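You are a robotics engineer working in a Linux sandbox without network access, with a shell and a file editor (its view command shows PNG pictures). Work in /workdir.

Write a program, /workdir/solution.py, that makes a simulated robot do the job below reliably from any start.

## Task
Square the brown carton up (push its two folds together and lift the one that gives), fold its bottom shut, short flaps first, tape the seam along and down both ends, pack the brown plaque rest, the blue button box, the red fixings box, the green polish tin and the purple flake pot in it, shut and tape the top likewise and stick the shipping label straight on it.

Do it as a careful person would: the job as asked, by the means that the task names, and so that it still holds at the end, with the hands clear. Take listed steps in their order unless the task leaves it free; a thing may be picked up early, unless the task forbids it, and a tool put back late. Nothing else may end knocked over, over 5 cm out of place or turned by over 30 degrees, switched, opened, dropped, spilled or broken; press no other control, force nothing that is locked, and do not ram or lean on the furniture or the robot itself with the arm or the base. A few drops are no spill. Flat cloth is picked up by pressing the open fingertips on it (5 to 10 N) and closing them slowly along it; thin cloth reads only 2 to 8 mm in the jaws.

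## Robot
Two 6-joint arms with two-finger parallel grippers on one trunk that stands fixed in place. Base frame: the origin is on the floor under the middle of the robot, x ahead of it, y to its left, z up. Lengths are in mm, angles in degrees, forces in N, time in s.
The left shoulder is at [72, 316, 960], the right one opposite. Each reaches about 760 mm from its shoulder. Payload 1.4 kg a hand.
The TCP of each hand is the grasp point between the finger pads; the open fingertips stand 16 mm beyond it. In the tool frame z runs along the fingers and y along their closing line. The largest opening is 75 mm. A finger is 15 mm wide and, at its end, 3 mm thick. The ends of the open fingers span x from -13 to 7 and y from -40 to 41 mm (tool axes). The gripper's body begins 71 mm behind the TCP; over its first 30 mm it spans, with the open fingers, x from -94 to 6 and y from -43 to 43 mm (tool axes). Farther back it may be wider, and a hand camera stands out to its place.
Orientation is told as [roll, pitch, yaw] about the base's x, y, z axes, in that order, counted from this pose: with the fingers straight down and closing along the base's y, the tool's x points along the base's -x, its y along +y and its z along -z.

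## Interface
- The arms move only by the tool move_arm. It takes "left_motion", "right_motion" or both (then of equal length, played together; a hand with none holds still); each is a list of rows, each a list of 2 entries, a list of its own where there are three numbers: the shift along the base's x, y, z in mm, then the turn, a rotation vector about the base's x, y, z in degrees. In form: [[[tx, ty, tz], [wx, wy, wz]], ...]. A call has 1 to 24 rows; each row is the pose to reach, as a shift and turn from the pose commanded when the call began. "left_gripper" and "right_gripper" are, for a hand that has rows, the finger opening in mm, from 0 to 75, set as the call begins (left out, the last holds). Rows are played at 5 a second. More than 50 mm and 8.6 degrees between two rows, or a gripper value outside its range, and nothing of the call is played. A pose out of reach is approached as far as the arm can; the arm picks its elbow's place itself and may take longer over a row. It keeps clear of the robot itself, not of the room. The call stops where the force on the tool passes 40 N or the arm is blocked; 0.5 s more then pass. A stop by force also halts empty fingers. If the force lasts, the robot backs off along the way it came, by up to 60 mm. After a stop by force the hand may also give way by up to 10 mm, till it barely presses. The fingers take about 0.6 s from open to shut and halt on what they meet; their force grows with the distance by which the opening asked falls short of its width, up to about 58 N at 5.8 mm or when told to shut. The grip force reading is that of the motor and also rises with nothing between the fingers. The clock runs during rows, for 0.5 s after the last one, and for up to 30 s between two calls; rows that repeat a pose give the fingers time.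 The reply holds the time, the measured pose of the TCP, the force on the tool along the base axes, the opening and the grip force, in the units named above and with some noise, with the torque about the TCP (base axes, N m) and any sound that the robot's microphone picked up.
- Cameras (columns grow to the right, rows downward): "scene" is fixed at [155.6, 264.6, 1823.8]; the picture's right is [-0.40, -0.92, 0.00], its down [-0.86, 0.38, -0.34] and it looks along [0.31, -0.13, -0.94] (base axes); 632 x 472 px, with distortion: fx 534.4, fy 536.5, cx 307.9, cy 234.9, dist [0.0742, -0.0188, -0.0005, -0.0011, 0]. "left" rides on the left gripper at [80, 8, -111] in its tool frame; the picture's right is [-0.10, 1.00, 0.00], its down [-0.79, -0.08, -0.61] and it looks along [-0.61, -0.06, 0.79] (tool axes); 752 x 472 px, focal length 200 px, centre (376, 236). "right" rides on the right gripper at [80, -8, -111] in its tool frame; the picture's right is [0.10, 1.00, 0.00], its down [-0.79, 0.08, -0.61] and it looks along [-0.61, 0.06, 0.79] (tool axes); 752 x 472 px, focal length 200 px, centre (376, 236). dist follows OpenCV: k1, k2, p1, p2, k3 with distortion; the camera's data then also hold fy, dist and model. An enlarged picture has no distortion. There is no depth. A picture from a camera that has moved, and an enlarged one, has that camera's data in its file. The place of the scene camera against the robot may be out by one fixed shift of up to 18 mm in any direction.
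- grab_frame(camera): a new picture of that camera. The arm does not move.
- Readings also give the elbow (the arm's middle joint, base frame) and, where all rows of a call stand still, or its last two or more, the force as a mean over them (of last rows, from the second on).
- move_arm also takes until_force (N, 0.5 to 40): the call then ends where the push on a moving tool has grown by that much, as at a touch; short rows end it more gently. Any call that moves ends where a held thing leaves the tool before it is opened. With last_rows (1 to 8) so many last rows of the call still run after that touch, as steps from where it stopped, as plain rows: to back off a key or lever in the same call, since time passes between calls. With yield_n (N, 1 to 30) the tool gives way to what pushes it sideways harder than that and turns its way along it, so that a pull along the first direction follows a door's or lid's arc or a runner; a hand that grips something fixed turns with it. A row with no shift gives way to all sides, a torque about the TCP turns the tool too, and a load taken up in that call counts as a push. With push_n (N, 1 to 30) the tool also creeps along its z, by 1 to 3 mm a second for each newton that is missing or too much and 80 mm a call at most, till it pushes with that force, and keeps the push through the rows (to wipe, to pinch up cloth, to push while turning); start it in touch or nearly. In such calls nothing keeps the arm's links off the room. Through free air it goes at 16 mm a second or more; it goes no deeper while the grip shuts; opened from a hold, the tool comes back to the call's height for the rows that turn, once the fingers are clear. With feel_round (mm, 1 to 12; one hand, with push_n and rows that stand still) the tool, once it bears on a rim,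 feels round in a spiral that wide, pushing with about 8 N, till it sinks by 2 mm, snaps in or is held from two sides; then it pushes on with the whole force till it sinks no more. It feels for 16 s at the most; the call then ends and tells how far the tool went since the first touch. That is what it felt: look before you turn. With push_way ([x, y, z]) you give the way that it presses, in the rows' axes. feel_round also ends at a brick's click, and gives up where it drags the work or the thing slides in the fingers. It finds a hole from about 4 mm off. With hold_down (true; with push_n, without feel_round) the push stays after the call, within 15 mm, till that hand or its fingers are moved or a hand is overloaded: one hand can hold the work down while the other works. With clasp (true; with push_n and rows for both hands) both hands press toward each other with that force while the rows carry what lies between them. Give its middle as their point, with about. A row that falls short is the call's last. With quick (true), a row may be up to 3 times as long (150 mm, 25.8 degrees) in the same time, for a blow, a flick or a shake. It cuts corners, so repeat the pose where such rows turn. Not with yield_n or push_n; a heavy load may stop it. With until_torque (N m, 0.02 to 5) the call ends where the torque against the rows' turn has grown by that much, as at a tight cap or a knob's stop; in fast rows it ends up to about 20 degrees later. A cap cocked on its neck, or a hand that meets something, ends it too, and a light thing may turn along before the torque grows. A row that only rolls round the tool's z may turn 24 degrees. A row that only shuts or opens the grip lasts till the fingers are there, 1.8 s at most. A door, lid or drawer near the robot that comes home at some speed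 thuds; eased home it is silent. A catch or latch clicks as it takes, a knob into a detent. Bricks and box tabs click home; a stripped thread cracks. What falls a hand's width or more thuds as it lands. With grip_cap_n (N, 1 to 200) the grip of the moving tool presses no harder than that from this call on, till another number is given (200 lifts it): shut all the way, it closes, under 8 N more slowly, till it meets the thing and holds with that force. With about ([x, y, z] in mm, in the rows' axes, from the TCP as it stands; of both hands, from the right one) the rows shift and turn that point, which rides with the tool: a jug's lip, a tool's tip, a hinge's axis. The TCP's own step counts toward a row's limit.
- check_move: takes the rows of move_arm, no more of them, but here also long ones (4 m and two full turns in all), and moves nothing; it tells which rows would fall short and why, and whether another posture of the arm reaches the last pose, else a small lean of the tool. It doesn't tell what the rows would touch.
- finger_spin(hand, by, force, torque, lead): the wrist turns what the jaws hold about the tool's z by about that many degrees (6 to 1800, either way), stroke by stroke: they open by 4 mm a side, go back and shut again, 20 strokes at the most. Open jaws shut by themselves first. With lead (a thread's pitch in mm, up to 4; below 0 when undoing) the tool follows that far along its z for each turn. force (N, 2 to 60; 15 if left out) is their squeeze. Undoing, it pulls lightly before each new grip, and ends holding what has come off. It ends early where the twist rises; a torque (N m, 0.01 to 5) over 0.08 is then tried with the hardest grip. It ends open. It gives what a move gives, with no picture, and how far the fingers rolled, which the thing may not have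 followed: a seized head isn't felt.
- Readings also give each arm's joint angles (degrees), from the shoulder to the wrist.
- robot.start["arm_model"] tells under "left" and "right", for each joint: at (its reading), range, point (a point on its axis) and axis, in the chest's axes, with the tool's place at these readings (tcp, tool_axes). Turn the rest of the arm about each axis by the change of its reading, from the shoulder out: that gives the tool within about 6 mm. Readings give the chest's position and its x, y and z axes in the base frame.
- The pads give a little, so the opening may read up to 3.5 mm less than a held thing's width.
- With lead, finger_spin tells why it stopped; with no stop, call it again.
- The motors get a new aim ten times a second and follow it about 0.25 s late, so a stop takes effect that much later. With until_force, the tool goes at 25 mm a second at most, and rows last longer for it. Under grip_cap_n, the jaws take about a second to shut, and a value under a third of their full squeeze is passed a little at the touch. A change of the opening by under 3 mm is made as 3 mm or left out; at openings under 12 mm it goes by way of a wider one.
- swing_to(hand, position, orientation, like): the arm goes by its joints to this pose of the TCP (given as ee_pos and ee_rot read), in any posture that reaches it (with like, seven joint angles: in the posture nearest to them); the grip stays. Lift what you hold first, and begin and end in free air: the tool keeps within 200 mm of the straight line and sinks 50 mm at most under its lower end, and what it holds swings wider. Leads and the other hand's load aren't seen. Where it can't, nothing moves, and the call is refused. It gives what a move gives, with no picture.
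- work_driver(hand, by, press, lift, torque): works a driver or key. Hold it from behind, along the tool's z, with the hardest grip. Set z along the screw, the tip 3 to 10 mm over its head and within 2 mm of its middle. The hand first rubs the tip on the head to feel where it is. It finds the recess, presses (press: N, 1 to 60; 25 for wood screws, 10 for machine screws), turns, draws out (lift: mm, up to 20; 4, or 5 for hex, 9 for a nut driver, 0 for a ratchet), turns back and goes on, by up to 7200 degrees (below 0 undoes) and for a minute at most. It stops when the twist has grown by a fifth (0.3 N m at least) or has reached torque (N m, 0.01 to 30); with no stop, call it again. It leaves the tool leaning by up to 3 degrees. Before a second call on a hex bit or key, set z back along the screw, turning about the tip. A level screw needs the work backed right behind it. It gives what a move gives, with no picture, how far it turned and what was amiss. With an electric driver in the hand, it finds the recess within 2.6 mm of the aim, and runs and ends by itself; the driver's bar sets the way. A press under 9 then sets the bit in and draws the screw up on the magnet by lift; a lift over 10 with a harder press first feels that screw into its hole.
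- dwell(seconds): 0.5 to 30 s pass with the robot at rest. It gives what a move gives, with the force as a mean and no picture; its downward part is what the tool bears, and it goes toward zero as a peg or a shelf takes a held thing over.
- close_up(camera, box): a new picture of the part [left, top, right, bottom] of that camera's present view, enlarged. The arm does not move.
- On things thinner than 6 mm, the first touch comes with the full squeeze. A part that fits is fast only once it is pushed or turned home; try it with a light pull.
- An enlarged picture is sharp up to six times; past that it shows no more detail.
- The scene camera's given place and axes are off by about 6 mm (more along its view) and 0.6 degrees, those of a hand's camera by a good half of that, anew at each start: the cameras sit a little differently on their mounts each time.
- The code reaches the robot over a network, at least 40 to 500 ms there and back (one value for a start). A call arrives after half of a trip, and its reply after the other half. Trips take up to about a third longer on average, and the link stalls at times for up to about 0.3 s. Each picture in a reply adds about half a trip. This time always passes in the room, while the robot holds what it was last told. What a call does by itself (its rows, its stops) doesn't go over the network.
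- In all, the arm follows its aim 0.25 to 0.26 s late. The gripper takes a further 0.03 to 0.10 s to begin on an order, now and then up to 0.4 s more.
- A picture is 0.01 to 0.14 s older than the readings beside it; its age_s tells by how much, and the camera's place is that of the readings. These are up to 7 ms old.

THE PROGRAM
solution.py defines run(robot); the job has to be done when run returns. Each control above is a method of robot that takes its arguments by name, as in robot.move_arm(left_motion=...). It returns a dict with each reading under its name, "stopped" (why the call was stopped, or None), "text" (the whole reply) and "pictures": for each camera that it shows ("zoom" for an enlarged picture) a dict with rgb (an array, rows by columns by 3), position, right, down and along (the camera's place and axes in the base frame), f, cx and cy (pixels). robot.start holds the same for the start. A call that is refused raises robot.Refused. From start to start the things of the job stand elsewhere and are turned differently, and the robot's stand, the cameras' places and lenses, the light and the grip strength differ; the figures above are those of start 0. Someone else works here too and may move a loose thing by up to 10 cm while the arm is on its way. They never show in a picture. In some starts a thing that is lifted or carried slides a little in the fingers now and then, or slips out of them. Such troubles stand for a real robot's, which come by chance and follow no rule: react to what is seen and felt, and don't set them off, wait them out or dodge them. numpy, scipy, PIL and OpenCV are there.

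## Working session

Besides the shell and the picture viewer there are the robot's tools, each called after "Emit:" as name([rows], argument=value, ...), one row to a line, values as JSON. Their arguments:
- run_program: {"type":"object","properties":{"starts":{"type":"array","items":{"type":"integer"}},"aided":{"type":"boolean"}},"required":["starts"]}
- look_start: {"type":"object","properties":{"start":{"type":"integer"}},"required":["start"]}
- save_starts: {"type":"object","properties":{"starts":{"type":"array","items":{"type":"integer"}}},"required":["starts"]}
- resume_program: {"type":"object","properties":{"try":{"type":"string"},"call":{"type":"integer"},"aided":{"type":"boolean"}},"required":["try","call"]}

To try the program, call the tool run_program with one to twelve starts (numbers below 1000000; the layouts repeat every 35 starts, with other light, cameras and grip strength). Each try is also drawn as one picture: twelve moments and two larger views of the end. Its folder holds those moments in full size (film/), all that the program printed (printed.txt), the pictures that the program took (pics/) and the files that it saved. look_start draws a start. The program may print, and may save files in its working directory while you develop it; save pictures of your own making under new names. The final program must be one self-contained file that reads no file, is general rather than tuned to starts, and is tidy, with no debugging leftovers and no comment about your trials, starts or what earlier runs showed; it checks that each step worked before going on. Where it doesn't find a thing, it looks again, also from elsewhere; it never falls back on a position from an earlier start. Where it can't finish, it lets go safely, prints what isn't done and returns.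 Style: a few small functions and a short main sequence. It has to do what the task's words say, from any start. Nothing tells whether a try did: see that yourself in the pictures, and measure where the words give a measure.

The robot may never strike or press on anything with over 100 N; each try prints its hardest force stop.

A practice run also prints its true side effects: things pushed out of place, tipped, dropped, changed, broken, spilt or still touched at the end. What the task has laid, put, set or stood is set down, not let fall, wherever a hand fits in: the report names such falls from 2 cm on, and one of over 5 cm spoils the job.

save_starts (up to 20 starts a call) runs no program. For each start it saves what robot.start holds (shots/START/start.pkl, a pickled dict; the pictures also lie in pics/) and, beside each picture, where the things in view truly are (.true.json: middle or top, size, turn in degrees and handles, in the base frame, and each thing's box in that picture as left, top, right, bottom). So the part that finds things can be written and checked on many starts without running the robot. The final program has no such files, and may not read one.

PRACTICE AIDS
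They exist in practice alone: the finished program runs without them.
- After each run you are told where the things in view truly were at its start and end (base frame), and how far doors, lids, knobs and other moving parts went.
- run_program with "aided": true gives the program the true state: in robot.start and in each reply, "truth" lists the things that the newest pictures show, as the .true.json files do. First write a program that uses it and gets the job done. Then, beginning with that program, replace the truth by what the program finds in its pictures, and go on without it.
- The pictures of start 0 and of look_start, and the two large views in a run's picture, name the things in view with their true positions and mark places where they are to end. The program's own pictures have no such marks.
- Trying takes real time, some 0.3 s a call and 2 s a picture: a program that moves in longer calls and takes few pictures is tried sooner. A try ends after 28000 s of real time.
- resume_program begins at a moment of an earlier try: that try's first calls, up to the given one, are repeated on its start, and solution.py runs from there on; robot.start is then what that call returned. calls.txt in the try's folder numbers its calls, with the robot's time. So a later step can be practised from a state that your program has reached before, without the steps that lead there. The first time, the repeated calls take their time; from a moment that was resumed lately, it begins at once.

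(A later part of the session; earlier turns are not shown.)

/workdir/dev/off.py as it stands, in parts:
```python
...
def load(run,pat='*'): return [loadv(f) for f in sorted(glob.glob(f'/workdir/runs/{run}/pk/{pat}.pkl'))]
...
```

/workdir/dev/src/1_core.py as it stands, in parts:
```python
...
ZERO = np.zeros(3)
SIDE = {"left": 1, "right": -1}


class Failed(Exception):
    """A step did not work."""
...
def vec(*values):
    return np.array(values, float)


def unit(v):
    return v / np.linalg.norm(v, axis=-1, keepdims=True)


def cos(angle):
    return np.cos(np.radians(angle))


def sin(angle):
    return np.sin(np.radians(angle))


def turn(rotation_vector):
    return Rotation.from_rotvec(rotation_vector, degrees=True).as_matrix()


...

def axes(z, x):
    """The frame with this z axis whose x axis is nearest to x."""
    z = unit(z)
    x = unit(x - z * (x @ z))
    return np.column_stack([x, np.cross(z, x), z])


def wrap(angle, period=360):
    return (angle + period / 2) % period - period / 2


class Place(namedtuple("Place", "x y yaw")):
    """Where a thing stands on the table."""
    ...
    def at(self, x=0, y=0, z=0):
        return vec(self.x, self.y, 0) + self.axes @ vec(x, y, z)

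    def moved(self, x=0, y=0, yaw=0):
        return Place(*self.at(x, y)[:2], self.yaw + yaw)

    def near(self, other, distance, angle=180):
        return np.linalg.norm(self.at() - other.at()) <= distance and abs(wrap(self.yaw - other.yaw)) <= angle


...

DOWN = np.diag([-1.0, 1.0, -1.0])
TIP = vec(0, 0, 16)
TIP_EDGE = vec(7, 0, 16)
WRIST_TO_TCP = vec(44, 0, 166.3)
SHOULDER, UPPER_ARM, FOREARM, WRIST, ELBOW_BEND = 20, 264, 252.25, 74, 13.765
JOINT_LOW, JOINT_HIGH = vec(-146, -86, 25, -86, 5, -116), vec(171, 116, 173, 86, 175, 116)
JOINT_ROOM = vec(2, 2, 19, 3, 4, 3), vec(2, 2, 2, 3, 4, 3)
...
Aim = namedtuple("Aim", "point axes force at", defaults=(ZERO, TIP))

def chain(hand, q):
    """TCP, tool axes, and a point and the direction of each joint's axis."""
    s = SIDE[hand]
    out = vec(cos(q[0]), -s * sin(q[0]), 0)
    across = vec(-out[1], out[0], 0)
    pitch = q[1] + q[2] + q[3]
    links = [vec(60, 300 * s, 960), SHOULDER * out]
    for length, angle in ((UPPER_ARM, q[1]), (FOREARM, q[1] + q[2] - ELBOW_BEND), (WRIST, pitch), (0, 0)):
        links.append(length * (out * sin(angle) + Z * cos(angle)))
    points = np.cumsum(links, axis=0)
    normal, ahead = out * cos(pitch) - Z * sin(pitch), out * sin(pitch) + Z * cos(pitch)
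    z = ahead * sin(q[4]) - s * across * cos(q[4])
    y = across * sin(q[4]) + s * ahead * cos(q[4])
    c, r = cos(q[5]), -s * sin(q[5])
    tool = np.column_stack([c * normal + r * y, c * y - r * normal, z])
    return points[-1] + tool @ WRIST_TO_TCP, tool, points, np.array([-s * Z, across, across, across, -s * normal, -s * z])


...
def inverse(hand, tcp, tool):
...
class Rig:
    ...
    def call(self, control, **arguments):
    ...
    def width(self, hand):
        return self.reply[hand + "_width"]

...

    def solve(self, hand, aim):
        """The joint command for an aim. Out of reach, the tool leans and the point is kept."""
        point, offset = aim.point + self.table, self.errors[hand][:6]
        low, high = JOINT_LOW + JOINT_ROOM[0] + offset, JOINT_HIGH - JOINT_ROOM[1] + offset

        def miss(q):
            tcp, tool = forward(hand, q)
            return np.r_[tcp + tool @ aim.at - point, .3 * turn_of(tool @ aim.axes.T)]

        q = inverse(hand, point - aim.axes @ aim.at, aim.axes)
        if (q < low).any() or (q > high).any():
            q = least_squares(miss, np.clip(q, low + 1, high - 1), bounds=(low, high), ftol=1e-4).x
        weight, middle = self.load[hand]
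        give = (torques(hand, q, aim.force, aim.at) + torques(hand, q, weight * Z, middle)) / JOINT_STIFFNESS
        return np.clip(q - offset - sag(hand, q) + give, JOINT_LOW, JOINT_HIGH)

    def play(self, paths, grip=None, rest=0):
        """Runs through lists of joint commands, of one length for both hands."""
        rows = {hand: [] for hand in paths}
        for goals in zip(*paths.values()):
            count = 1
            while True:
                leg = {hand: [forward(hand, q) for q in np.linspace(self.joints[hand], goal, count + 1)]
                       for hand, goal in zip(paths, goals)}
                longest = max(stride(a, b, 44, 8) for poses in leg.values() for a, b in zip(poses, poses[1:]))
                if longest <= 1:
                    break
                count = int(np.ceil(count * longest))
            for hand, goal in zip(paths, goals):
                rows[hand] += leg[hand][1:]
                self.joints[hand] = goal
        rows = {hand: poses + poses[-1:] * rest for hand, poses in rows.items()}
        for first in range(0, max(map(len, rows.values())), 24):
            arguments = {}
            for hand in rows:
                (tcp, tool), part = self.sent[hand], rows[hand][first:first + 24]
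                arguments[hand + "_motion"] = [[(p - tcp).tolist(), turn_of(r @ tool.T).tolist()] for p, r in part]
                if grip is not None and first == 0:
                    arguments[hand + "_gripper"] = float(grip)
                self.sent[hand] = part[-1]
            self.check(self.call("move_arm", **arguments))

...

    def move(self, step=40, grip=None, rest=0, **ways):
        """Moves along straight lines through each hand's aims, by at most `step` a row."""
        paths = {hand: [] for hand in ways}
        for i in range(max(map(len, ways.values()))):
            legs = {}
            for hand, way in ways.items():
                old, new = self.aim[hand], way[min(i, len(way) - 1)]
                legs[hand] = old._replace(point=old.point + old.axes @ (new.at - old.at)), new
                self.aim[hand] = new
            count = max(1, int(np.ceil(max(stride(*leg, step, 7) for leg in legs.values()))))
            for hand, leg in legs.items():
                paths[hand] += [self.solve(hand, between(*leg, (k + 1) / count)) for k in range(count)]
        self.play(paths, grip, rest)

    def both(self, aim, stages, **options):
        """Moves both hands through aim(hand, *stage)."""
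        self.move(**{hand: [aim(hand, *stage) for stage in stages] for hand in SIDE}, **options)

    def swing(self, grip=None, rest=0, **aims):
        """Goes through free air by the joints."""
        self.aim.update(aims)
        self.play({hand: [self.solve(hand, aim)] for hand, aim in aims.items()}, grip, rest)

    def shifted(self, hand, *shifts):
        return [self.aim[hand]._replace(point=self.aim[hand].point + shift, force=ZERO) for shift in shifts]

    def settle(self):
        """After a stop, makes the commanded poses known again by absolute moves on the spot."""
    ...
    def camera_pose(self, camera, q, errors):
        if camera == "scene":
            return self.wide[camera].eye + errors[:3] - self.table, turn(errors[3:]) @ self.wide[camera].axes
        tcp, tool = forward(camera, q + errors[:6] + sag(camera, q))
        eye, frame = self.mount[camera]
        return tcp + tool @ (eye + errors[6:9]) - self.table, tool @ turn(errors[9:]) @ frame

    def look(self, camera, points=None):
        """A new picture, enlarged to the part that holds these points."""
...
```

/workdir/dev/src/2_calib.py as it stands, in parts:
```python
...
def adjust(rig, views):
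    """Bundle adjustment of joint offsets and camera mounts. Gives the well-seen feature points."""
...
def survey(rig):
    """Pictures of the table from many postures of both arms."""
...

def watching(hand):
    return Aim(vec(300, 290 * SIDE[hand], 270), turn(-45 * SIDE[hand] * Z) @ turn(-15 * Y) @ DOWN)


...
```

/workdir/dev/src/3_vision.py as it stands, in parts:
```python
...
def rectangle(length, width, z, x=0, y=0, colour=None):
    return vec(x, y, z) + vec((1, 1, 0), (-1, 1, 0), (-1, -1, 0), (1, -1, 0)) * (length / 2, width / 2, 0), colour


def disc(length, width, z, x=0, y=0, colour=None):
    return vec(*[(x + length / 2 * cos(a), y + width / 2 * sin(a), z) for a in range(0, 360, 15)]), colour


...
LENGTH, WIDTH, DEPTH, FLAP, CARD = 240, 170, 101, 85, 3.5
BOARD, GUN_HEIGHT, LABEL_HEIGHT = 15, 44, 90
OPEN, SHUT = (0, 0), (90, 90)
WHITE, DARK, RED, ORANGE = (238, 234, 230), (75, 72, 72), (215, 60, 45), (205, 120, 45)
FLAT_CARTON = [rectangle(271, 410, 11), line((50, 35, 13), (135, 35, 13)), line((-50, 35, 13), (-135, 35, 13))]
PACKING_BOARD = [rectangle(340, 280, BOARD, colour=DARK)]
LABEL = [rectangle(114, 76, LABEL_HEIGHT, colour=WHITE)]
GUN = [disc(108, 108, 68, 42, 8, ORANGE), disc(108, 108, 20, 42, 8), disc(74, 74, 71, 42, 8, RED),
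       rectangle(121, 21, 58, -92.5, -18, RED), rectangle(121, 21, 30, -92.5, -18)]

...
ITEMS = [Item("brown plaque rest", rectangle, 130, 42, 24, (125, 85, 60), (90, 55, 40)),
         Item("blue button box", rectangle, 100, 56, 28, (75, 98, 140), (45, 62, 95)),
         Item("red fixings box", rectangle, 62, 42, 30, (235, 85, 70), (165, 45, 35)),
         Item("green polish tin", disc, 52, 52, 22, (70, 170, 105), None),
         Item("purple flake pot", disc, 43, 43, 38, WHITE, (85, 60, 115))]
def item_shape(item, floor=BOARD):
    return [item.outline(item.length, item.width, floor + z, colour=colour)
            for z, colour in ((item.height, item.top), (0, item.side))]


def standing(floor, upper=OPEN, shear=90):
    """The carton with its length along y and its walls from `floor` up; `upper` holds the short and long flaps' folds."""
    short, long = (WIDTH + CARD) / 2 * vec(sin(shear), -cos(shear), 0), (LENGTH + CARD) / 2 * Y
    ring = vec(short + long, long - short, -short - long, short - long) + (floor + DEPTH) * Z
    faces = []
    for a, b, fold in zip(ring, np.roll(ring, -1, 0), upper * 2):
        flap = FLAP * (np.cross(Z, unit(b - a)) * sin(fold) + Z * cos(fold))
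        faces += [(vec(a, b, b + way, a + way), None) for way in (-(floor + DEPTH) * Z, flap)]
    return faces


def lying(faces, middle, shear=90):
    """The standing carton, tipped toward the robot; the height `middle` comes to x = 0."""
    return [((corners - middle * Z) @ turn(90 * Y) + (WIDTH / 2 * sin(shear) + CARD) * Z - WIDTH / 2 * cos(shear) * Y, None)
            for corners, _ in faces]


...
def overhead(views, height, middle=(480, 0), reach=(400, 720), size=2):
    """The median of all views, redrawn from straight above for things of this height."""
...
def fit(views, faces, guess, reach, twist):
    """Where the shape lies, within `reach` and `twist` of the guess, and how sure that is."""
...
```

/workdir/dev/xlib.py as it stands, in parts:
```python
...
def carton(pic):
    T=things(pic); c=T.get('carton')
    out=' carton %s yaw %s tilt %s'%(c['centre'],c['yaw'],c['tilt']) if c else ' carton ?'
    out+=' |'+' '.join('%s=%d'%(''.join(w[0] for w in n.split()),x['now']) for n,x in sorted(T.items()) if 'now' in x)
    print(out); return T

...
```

View /workdir/view/m1.png

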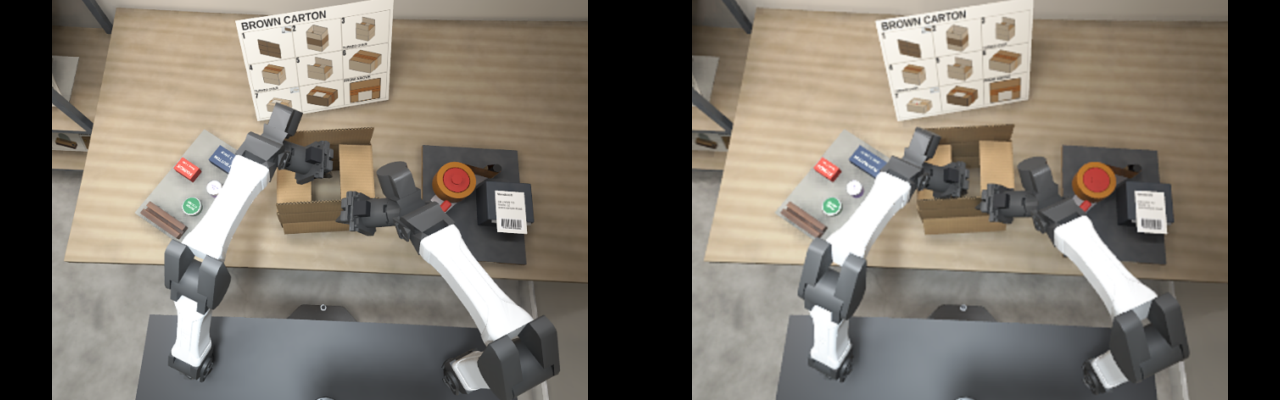

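```bash
cd /workdir/dev; cat ../runs/028_start29/solution.py | tail -12
python - <<'E'
import re
p='/workdir/dev/src/1_core.py'; s=open(p).read()
s=s.replace('''def axes(z, x):
    """The frame with this z axis whose x axis is nearest to x."""
    z = unit(z)
    x = unit(x - z * (x @ z))
    return np.column_stack([x, np.cross(z, x), z])


''','')
s=s.replace('''    def near(self, other''','''    def aim(self, point, axes, force=ZERO, at=TIP):
        return Aim(self.at(*point), self.axes @ axes, self.axes @ force, at)

    def near(self, other''')
s=s.replace('''DOWN = np.diag([-1.0, 1.0, -1.0])
TIP = vec(0, 0, 16)
TIP_EDGE = vec(7, 0, 16)
''','')
s=s.replace('''SIDE = {"left": 1, "right": -1}
''','''SIDE = {"left": 1, "right": -1}
DOWN = np.diag([-1.0, 1.0, -1.0])
TIP, TIP_EDGE = 16 * Z, 16 * Z + 7 * X
''')
s=s.replace('''def chain(hand, q):''','''def pointing(yaw=0, tilt=0, lean=0):
    """Tool axes: the fingers tilt from straight down toward `yaw`, and lean to the left of that."""
    return turn(yaw * Z) @ turn(lean * X) @ turn(-tilt * Y) @ DOWN


def chain(hand, q):''')
s=s.replace('''    def solve(self, hand, aim):''','''    def room(self, hand, aim):
        """How far the joints stay from their limits at this aim."""
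        q = inverse(hand, aim.point + self.table - aim.axes @ aim.at, aim.axes) - self.errors[hand][:6]
        return min((q - JOINT_LOW - JOINT_ROOM[0]).min(), (JOINT_HIGH - JOINT_ROOM[1] - q).min())

    def solve(self, hand, aim):''')
s=s.replace("def play(self, paths, grip=None, rest=0):","def play(self, paths, grip=None, rest=0, **options):")
s=s.replace("            arguments = {}\n","            arguments = dict(options)\n")
s=s.replace('''    def move(self, step=40, grip=None, rest=0, **ways):
        """Moves along straight lines through each hand's aims, by at most `step` a row."""
''','''    def move(self, left=(), right=(), step=40, **options):
        """Moves along straight lines through each hand's aims, by at most `step` a row."""
        ways = {hand: way for hand, way in zip(SIDE, (left, right)) if way}
''')
s=s.replace("        self.play(paths, grip, rest)\n\n    def both","        self.play(paths, **options)\n\n    def both")
s=s.replace("self.move(**{hand: [aim(hand, *stage) for stage in stages] for hand in SIDE}, **options)","self.move(*([aim(hand, *stage) for stage in stages] for hand in SIDE), **options)")
s=s.replace('''    def shifted(self''','''    def grip(self, hand, opening, force=200):
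        self.move(**{hand: [self.aim[hand]]}, grip=opening, grip_cap_n=force, rest=4)
        return self.width(hand)

    def wait(self, seconds):
        self.call("dwell", seconds=seconds)

    def shifted(self''')
open(p,'w').write(s)

p='/workdir/dev/src/2_calib.py'; s=open(p).read()
i=s.index('def watching')
s=s[:i]+'''def watching(hand, y=0):
    return Aim(vec(320, y + 290 * SIDE[hand], 290), pointing(-50 * SIDE[hand], 35))


def stand_back(rig, y=0):
    rig.swing(rest=1, **{hand: watching(hand, y) for hand in SIDE})
    rig.settle()


'''
open(p,'w').write(s)

p='/workdir/dev/src/3_vision.py'; s=open(p).read()
s=s.replace('''GUN = [disc(108, 108, 68, 42, 8, ORANGE), disc(108, 108, 20, 42, 8), disc(74, 74, 71, 42, 8, RED),
       rectangle(121, 21, 58, -92.5, -18, RED), rectangle(121, 21, 30, -92.5, -18)]''','''GUN = [disc(108, 108, 68, 39, 10, ORANGE), disc(108, 108, 20, 39, 10), disc(74, 74, 71, 39, 10, RED),
       disc(24, 24, 69, 142, -47), rectangle(121, 21, 58, -92.5, -18, RED), rectangle(121, 21, 30, -92.5, -18)]''')
s=s.replace("LABEL = [rectangle(114, 76, LABEL_HEIGHT, colour=WHITE)]\n","")
s=s.replace('''def standing(floor''','''def label_shape(height):
    return [rectangle(114, 76, height, colour=WHITE)]


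def standing(floor''')
s+='''def best_fit(views, shapes, guess, reach, twist):
    """Of a thing's possible shapes by state: the state that the views show, the place, and how sure that is."""
    return max(((state, *fit(views, faces, guess, reach, twist)) for state, faces in shapes.items()), key=lambda f: f[2])


def locate(rig, name, shapes, guess, hands=SIDE, reach=115, twist=15):
    """Looks for a thing near the guess, then more widely and from elsewhere. Gives its state and its place."""
    faces = sum(shapes.values(), [])
    corners = np.concatenate([corners for corners, _ in faces]) @ guess.axes.T + guess.at()
    for shift in (vec(-30, 0, 50), vec(70, 0, 20), None):
        region = np.concatenate([corners + .7 * reach * way for way in (X, -X, Y, -Y)])
        state, place, score = best_fit([rig.look(camera, region) for camera in ("scene", *hands)], shapes, guess, reach, twist)
        if score > (.8 if any(colour for _, colour in faces) else .4):
            return state, place
        if shift is not None:
            rig.move(**{hand: rig.shifted(hand, shift) for hand in hands}, rest=1)
            reach, twist = reach + 60, min(2.5 * twist, 90)
    raise Failed(f"the {name} is not to be seen")


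'''
open(p,'w').write(s)
E
cat > src/4_steps.py <<'E'
class Bench:
    """Where the things of the job were last seen, and where the carton is worked on."""

    def __init__(self, rig):
        views = survey(rig)
        points = adjust(rig, views)

        def find(faces, guess, reach, twist):
            for view in views:
                view.eye, view.axes = rig.camera_pose(view.camera, view.joints, rig.errors[view.camera])
            return fit([overhead(views, faces[0][0][0, 2])], faces, guess, reach, twist)[0]

        self.carton = find(FLAT_CARTON, Place(450, 0, 0), 200, 40)
        x, y, z = ((points - self.carton.at()) @ self.carton.axes).T
        rig.table = rig.table + (np.median(z[(abs(x) < 130) & (abs(y) < 200)]) - 13.5) * Z
        self.board = find(PACKING_BOARD, Place(470, -380, 0), 200, 20)
        self.gun = find(GUN, self.board, 200, 40)
        self.label = find(label_shape(LABEL_HEIGHT), self.board, 150, 15)
        self.items = {item: find(item_shape(item), Place(480, 400, 0), 320, 90 * (item.outline is rectangle)) for item in ITEMS}
        edge = max(self.board.at(x, 140)[1] for x in (-170, 170))
        self.spot = Place(np.clip(self.board.at(-170, 140)[0] + 18, 400, 440), max(edge + 220, -15), 0)
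        self.taping = Place(self.spot.x, max(edge + 120, -70), -90)
        self.flat = Place(self.spot.x, max(edge + 240, -20), 0)


def see_carton(rig, bench, shapes, guess=None):
    guess = guess or bench.carton
    stand_back(rig, bench.spot.y)
    state, bench.carton = locate(rig, "carton", shapes, guess)
    return state


# ---------------------------------------------------------------- squaring up

def finger(hand, lean, yaw=0):
    """Fingers that lean in from the hand's own side."""
    return pointing(yaw, 0, -SIDE[hand] * lean)


def drag_flat(rig, start, goal):
    def press(hand, place, height, force=0):
        return place.aim((-25, 130 * SIDE[hand], height), pointing(0, 10), -force * Z)

    rig.both(press, [(start, 130), (start, 25)], grip=0)
    rig.both(press, [(start, 10, 4), (goal, 10, 4), (goal, 16)], step=10)
    rig.both(press, [(goal, 130)])


def left_fold(base, shear, force=0):
    y, z = np.interp(shear, (45, 75, 110), (122, 117, 135)), np.interp(shear, (45, 75), (1, 30))
    return base.aim((0, y, z), finger("left", np.interp(shear, (70, 110), (28, 50))), -force * Y)


def prise(rig, base):
    """Pushes the two folds together and lifts the right one as it gives. `base` is the wall on the table."""
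    def at_fold(hand, shear, force=0, away=0, up=0):
        along, out = vec(0, -cos(shear), sin(shear)), vec(0, -sin(shear), -cos(shear))
        fold, share = WIDTH * along - LENGTH / 2 * Y, np.interp(shear, (30, 90), (0, 1))
        point = fold + (1 - share) * vec(0, -5, -6) + share * (6 * out - 16 * along + 3 * Z)
        aim = base.aim(point, finger("right", np.interp(shear, (20, 90), (0, 15))), force * unit(122 * Y - fold))
        aim = aim if hand == "right" else left_fold(base, min(shear, 52), force)
        return aim._replace(point=aim.point + vec(0, SIDE[hand] * away, up))

    rig.both(at_fold, [(2, 0, 11, 120), (2, 0, 11, 40)], grip=0)
    rig.both(at_fold, [(2, 0, 11, 4), (2,), (2, 8), (5, 16), (6, 26), (8, 26)], step=12)
    rig.both(at_fold, [(12, 22), (20, 14), (30, 9), (45, 6), (60, 5), (75, 4)], step=20)
    rig.both(at_fold, [(60,), (45,), (30,), (20,), (15, 0, 15, 10), (15, 0, 15, 110)])


def overbend(rig, base, shear, goal, seconds):
    """Takes the raised fold between two fingers and bends the walls well past square, so that they spring back to it."""
    def top_fold(place, angle, push=0, press=0, away=0):
        y = np.interp(angle, (60, 90, 110), (42, 31, 24)) - LENGTH / 2 - WIDTH * cos(angle)
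        return place.aim((0, y - away, WIDTH * sin(angle) + 7 + away), finger("right", np.interp(angle, (110, 150), (30, 0))),
                         push * Y - press * Z, TIP + 20 * Y)

    stop = left_fold(base, shear)
    rig.move([stop._replace(point=stop.point + vec(0, y, z)) for y, z in ((40, 150), (12, 10), (0, 0))],
             [top_fold(base, shear, away=away) for away in (70, 25, 0)], grip=0 * 40)
    stages = [(base, angle) for angle in (45, 60, 75) if angle > shear] + [(goal, angle) for angle in (90, 100, 110)]
    rig.move([left_fold(place, angle, 3) for place, angle in stages],
             [top_fold(place, angle, 3, np.interp(angle, (90, 110), (3, 10))) for place, angle in stages], step=25)
    rig.move(rig.shifted("left", vec(0, 40, 20), vec(0, 90, 60), vec(0, 170, 130)), [top_fold(goal, 115, 0, 8)])
    rig.move(right=[top_fold(goal, 125, 0, 4), top_fold(goal, 135, 0, 10)], step=15)
    rig.wait(seconds)
    rig.move(right=[top_fold(goal, angle, away=away) for angle, away in ((120, 0), (110, 0), (100, 0), (90, 8), (80, 15), (75, 50))],
             step=20)


SHEARS = {shear: lying(standing(FLAP, shear=shear), FLAP + DEPTH / 2, shear) for shear in range(10, 110, 8)}
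SHEARS[2] = [(corners - WIDTH / 2 * Y, None) for corners, _ in FLAT_CARTON]


def square_up(rig, bench):
    guess, shear = bench.carton.moved(y=WIDTH / 2), 2
    for attempt in range(9):
        shear = see_carton(rig, bench, SHEARS, guess)
        guess, flat = bench.carton, bench.carton.moved(y=-WIDTH / 2)
        if shear > 80:
            return
        if shear > 10:
            guess = bench.spot
            overbend(rig, bench.carton, shear, guess, 5 if shear < 50 else 12)
        elif flat.near(bench.flat, 14, 5):
            prise(rig, bench.carton)
        else:
            drag_flat(rig, flat, bench.flat)
            guess = bench.flat.moved(y=WIDTH / 2)
    raise Failed("the carton does not stay square")


# ---------------------------------------------------------------- moving the carton

BOTTOM_UP, UPRIGHT = FLAP, 5


def tip_forward(rig, start, hold, goal, set_down):
    """Clasps the short walls at `hold` (x, z), gives the carton a quarter turn and stands it on the goal."""
    def clasp(hand, place, point, pitch, spread, force=8, away=0):
        s = SIDE[hand]
        return place.aim((point[0], s * (LENGTH / 2 + CARD + away), point[1]), pointing(90 * s, -spread, s * pitch),
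                         -s * force * Y, TIP_EDGE)

    spread = np.interp(set_down[1], (80, 130), (24, 45))
    rig.both(clasp, [(start, hold + (0, 60), -50, 50, 0, 60), (start, hold, -68, 50, 0, 25)], grip=75)
    rig.both(clasp, [(start, hold, -68, 50, 0), (start, hold, -68, 50)], step=15, rest=2)
    rig.both(clasp, [(start, hold + (0, 40), -68, 50), (goal, (0, 205), -53, 48), (goal, (set_down[0], 200), -23, 42),
                     (goal, set_down + (0, 30), 22, spread)], step=25)
    rig.both(clasp, [(goal, set_down, 22, spread)], step=10, rest=2)
    rig.both(clasp, [(goal, set_down, 22, spread, 0), (goal, set_down + (0, 8), 22, spread, 0, 20)], step=15)
    rig.both(clasp, [(goal, set_down + (0, 70), 10, 45, 0, 55)])


def slide(rig, floor, half, way):
    """Pinches two opposite walls, `half` from the middle, and leads the carton along the way."""
    def pinch(hand, place, force=0, away=0, up=0):
        s = SIDE[hand]
        aim = place.aim((0, s * (half + CARD + away), max(88, floor + 35) + up), DOWN, -s * force * Y)
        return aim._replace(axes=finger(hand, 47, .7 * place.yaw + 15 * s))

    rig.both(pinch, [(way[0], 0, 75, 60), (way[0], 0, 20)], grip=0)
    rig.both(pinch, [(way[0],)] + [(place, 5) for place in way] + [(way[-1],)], step=18)
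    rig.both(pinch, [(way[-1], 0, 20), (way[-1], 0, 75, 60)])


def bring(rig, bench, floor, flaps, goal):
    """Slides and turns the standing carton to the goal, an eighth of a turn at a time."""
    for _ in range(7):
        start = bench.carton
        if start.near(goal, 12, 4):
            return
        error = goal.yaw - start.yaw
        first = wrap(start.yaw + 8 * np.sign(error), 90) - 8 * np.sign(error)
        last = np.clip(first + error, -47, 47)
        pivot = bench.spot if abs(error) > 10 else start
        end = goal if last == first + error else pivot
        way = [start._replace(yaw=first)] + [pivot._replace(yaw=yaw) for yaw in np.linspace(first, last, 5)]
        slide(rig, floor, (LENGTH if abs(wrap(start.yaw - first, 180)) < 45 else WIDTH) / 2, way + [end._replace(yaw=last)])
        see_carton(rig, bench, {flaps: standing(floor, flaps)}, end._replace(yaw=start.yaw + last - first))
    raise Failed("the carton cannot be slid into place")


def turn_over(rig, bench, before, after, hold, set_down):
    for _ in range(3):
        tip_forward(rig, bench.carton, vec(*hold), bench.spot, vec(*set_down))
        if see_carton(rig, bench, {False: before, True: after}, bench.spot):
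            return
    raise Failed("the carton cannot be turned over")


def stand_bottom_up(rig, bench):
    turn_over(rig, bench, SHEARS[90], standing(BOTTOM_UP), (0, 126), (38, 136))


def stand_upright(rig, bench):
    on_its_side = lying(standing(UPRIGHT), UPRIGHT + DEPTH / 2)
    bring(rig, bench, BOTTOM_UP, SHUT, bench.spot)
    turn_over(rig, bench, standing(BOTTOM_UP, SHUT), on_its_side, (-15, 136), (0, 103))
    turn_over(rig, bench, on_its_side, standing(UPRIGHT), (-22, 122), (34, 77))


# ---------------------------------------------------------------- flaps and tape

def at_flap(hand, place, hinge, axes, angle, force, away, radius):
    inward = -SIDE[hand] * Y
    along, out = inward * sin(angle) + Z * cos(angle), Z * sin(angle) - inward * cos(angle)
    point = hinge[1] * Z - hinge[0] * inward + radius * along + (CARD + away) * out
    return place._replace(yaw=wrap(place.yaw, 90)).aim(point, axes, -force * out, TIP_EDGE)


def fold_short_flaps(rig, bench, floor):
    """Bends both short flaps far in, so that they spring back to about level."""
    def flap(hand, angle, force=0, away=0):
        axes = pointing(-90 * SIDE[hand], np.interp(angle, (0, 90, 135, 160), (60, 45, 30, 10)))
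        return at_flap(hand, bench.carton, (LENGTH / 2, floor + DEPTH), axes, angle, force, away, 57)

    for _ in range(3):
        rig.both(flap, [(-20, 0, 50), (-20, 0, 10)], grip=0)
        rig.both(flap, [(0,), (22, 2), (45, 3), (68, 3), (90, 3), (110, 3), (130, 3), (147, 3)], step=20)
        rig.wait(22)
        rig.both(flap, [(110,), (85,), (70, 0, 30), (30, 0, 70)])
        if see_carton(rig, bench, {angle: standing(floor, (angle, 0)) for angle in (0, 50, 85)}) == 85:
            return
    raise Failed("the short flaps do not stay folded")


def holding(seam, top, y=-8, up=0, force=11, against=0):
    return seam.aim((-10, y, top + 2 + up), finger("left", 58), vec(against, 0, -force))


def fold_long_flaps(rig, bench, floor):
    """Shuts both long flaps and leaves the left finger on the seam."""
    def flap(hand, angle, force=0, away=0):
        return at_flap(hand, bench.carton, (WIDTH / 2, floor + DEPTH + 2), finger(hand, 58), angle, force, away, 57)

    seam, top = bench.carton.moved(yaw=90), floor + DEPTH + 4
    rig.both(flap, [(0, 0, 60), (0, 0, 15)], grip=0)
    rig.both(flap, [(0,), (22, 3), (45, 3), (68, 3), (90, 6)], step=20)
    rig.wait(8)
    rig.move([holding(seam, top, 25, 8, 0), holding(seam, top, -8, 8, 0), holding(seam, top)], step=12)
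    rig.move(right=rig.shifted("right", vec(0, -15, 30), vec(0, -80, 70)) + [watching("right", seam.y)], rest=1)


GUN_GRIP, GUN_HAND = vec(-55, -18, 0), pointing(0, 25)
GUN_WEIGHT, ROLLER = (3.7, (vec(35, -5, 0) - GUN_GRIP) @ GUN_HAND), (vec(142, -47, 0) - GUN_GRIP) @ GUN_HAND


def at_gun(place, up=0):
    return place.aim(GUN_GRIP + (GUN_HEIGHT + up) * Z, GUN_HAND, at=ZERO)


def take_gun(rig, bench):
    place = bench.gun
    for _ in range(5):
        rig.move(right=[at_gun(place, 170)], grip=55, rest=1)
        guess, place = place, locate(rig, "tape gun", {"lying": GUN}, place, ["right"], twist=30)[1]
        if place.near(guess, 20, 10):
            rig.move(right=[at_gun(place, 50), at_gun(place)], step=25, rest=1)
            if 15 < rig.grip("right", 0) < 28:
                rig.load["right"] = GUN_WEIGHT
                return rig.move(right=[at_gun(place, 10), at_gun(place, 200)], step=30)
            rig.grip("right", 55)
    raise Failed("the tape gun cannot be gripped")


def return_gun(rig, bench):
    rig.swing(right=at_gun(bench.gun, 200))
    rig.move(right=[at_gun(bench.gun, 25)])
    rig.move(right=[at_gun(bench.gun, 2)], step=8)
    rig.load["right"] = 0, ZERO
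    rig.move(right=[at_gun(bench.gun)], rest=1)
    rig.grip("right", 55)
    rig.move(right=[at_gun(bench.gun, 170)])


def run_tape(rig, seam, top):
    """Rolls one strip up the far wall, along the seam and down the near wall, and cuts it."""
    def roller(x, z, slope, force=ZERO, y=0):
        return seam.aim((x, y, top + z), turn(90 * X) @ turn(-slope * Z) @ GUN_HAND, force, ROLLER)

    def roll(held_at, stages, step):
        rig.move([holding(seam, top, held_at, against=-stage[3][0] if stage[3:] else 0) for stage in stages],
                 [roller(*stage) for stage in stages], step=step)

    wall, edge = LENGTH / 2 + 15, LENGTH / 2 - 8
    rig.swing(right=roller(110, 60, 45, y=-170))
    rig.move(right=[roller(wall + 25, 40, 50)])
    roll(-8, [(wall + 17, -50, 73)], 15)
    roll(-8, [(wall, -50, 73, -7 * X), (wall, -10, 68, -7 * X)], 5)
    roll(-8, [(wall + 3, -10, 68), (wall + 3, 18, 60), (edge, 20, 55), (edge, 12, 55, -6 * Z), (50, 12, 52, -6 * Z)], 9)
    rig.move([holding(seam, top, y, 25, 0) for y in (-3, 50)] + [holding(seam, top, 50)], step=15)
    roll(50, [(-edge, 12, 45, -6 * Z), (-edge, 18, 45), (-wall - 5, 18, 38), (-wall - 5, -14, 38)], 10)
    rig.heard = ""
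    roll(50, [(-wall, -14, 38, 8 * X), (-wall, -60, 38, 8 * X), (-wall, -60, 49, 8 * X), (-wall, -60, 60, 8 * X)], 5)
    roll(50, [(-wall - 22, -60, 60), (-wall - 22, 30, 55)], 15)
    rig.move(rig.shifted("left", vec(0, 10, 40), vec(0, 100, 80)), [roller(-100, 60, 50), roller(60, 60, 45, y=-170)])


def shut_and_tape(rig, bench, floor):
    bring(rig, bench, floor, OPEN, bench.spot)
    fold_short_flaps(rig, bench, floor)
    bring(rig, bench, floor, (85, 0), bench.taping)
    shapes = {angle: standing(floor, (90, angle)) for angle in (0, 50, 90)}
    for _ in range(3):
        fold_long_flaps(rig, bench, floor)
        angle, bench.carton = locate(rig, "carton", shapes, bench.carton, ["right"])
        if angle == 90:
            take_gun(rig, bench)
            run_tape(rig, bench.carton.moved(yaw=90), floor + DEPTH + 4)
            return_gun(rig, bench)
        else:
            rig.move(rig.shifted("left", vec(0, 100, 100)))
        if see_carton(rig, bench, shapes) == 90:
            return
    raise Failed("the tape does not hold the flaps")


def shut_bottom(rig, bench):
    shut_and_tape(rig, bench, BOTTOM_UP)


def shut_top(rig, bench):
    shut_and_tape(rig, bench, UPRIGHT)


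E
```

```text
        tilt=np.interp(a,[0,90,135],[60,45,35])
        n=-SIGN[h]*Rc@Y; u=n*cs(a)[1]+Z*cs(a)[0]; m=-n*cs(a)[0]+Z*cs(a)[1]
        return push(h,tip(c-120*n+r*u+(3.5+off)*m,frame(n*cs(tilt)[1]-Z*cs(tilt)[0],x=-n),(7,0,16)),-F*m)
    def go(L,**k): b.move(**{h:[sf(h,*x) for x in L] for h in SIGN},**k); b.show()
    b.move(**{h:b.rel(h,V(0,SIGN[h]*50,60)) for h in SIGN},lg=0,rg=0)
    for h in SIGN: b.swing(h,*sf(h,0,0,100))
    go([(0,0,10)]); see()
    go([(0,0),(22,2),(45,2)],step=20); see()
    go([(68,2),(90,2)],step=20); see()
    go([(105,2),(120,2)],step=20); see()
    go([(135,2)],step=20,hold=2); see(); b.mark('135')
    go([(110,0),(85,0),(60,0,10)]); see(); b.mark('short')
```

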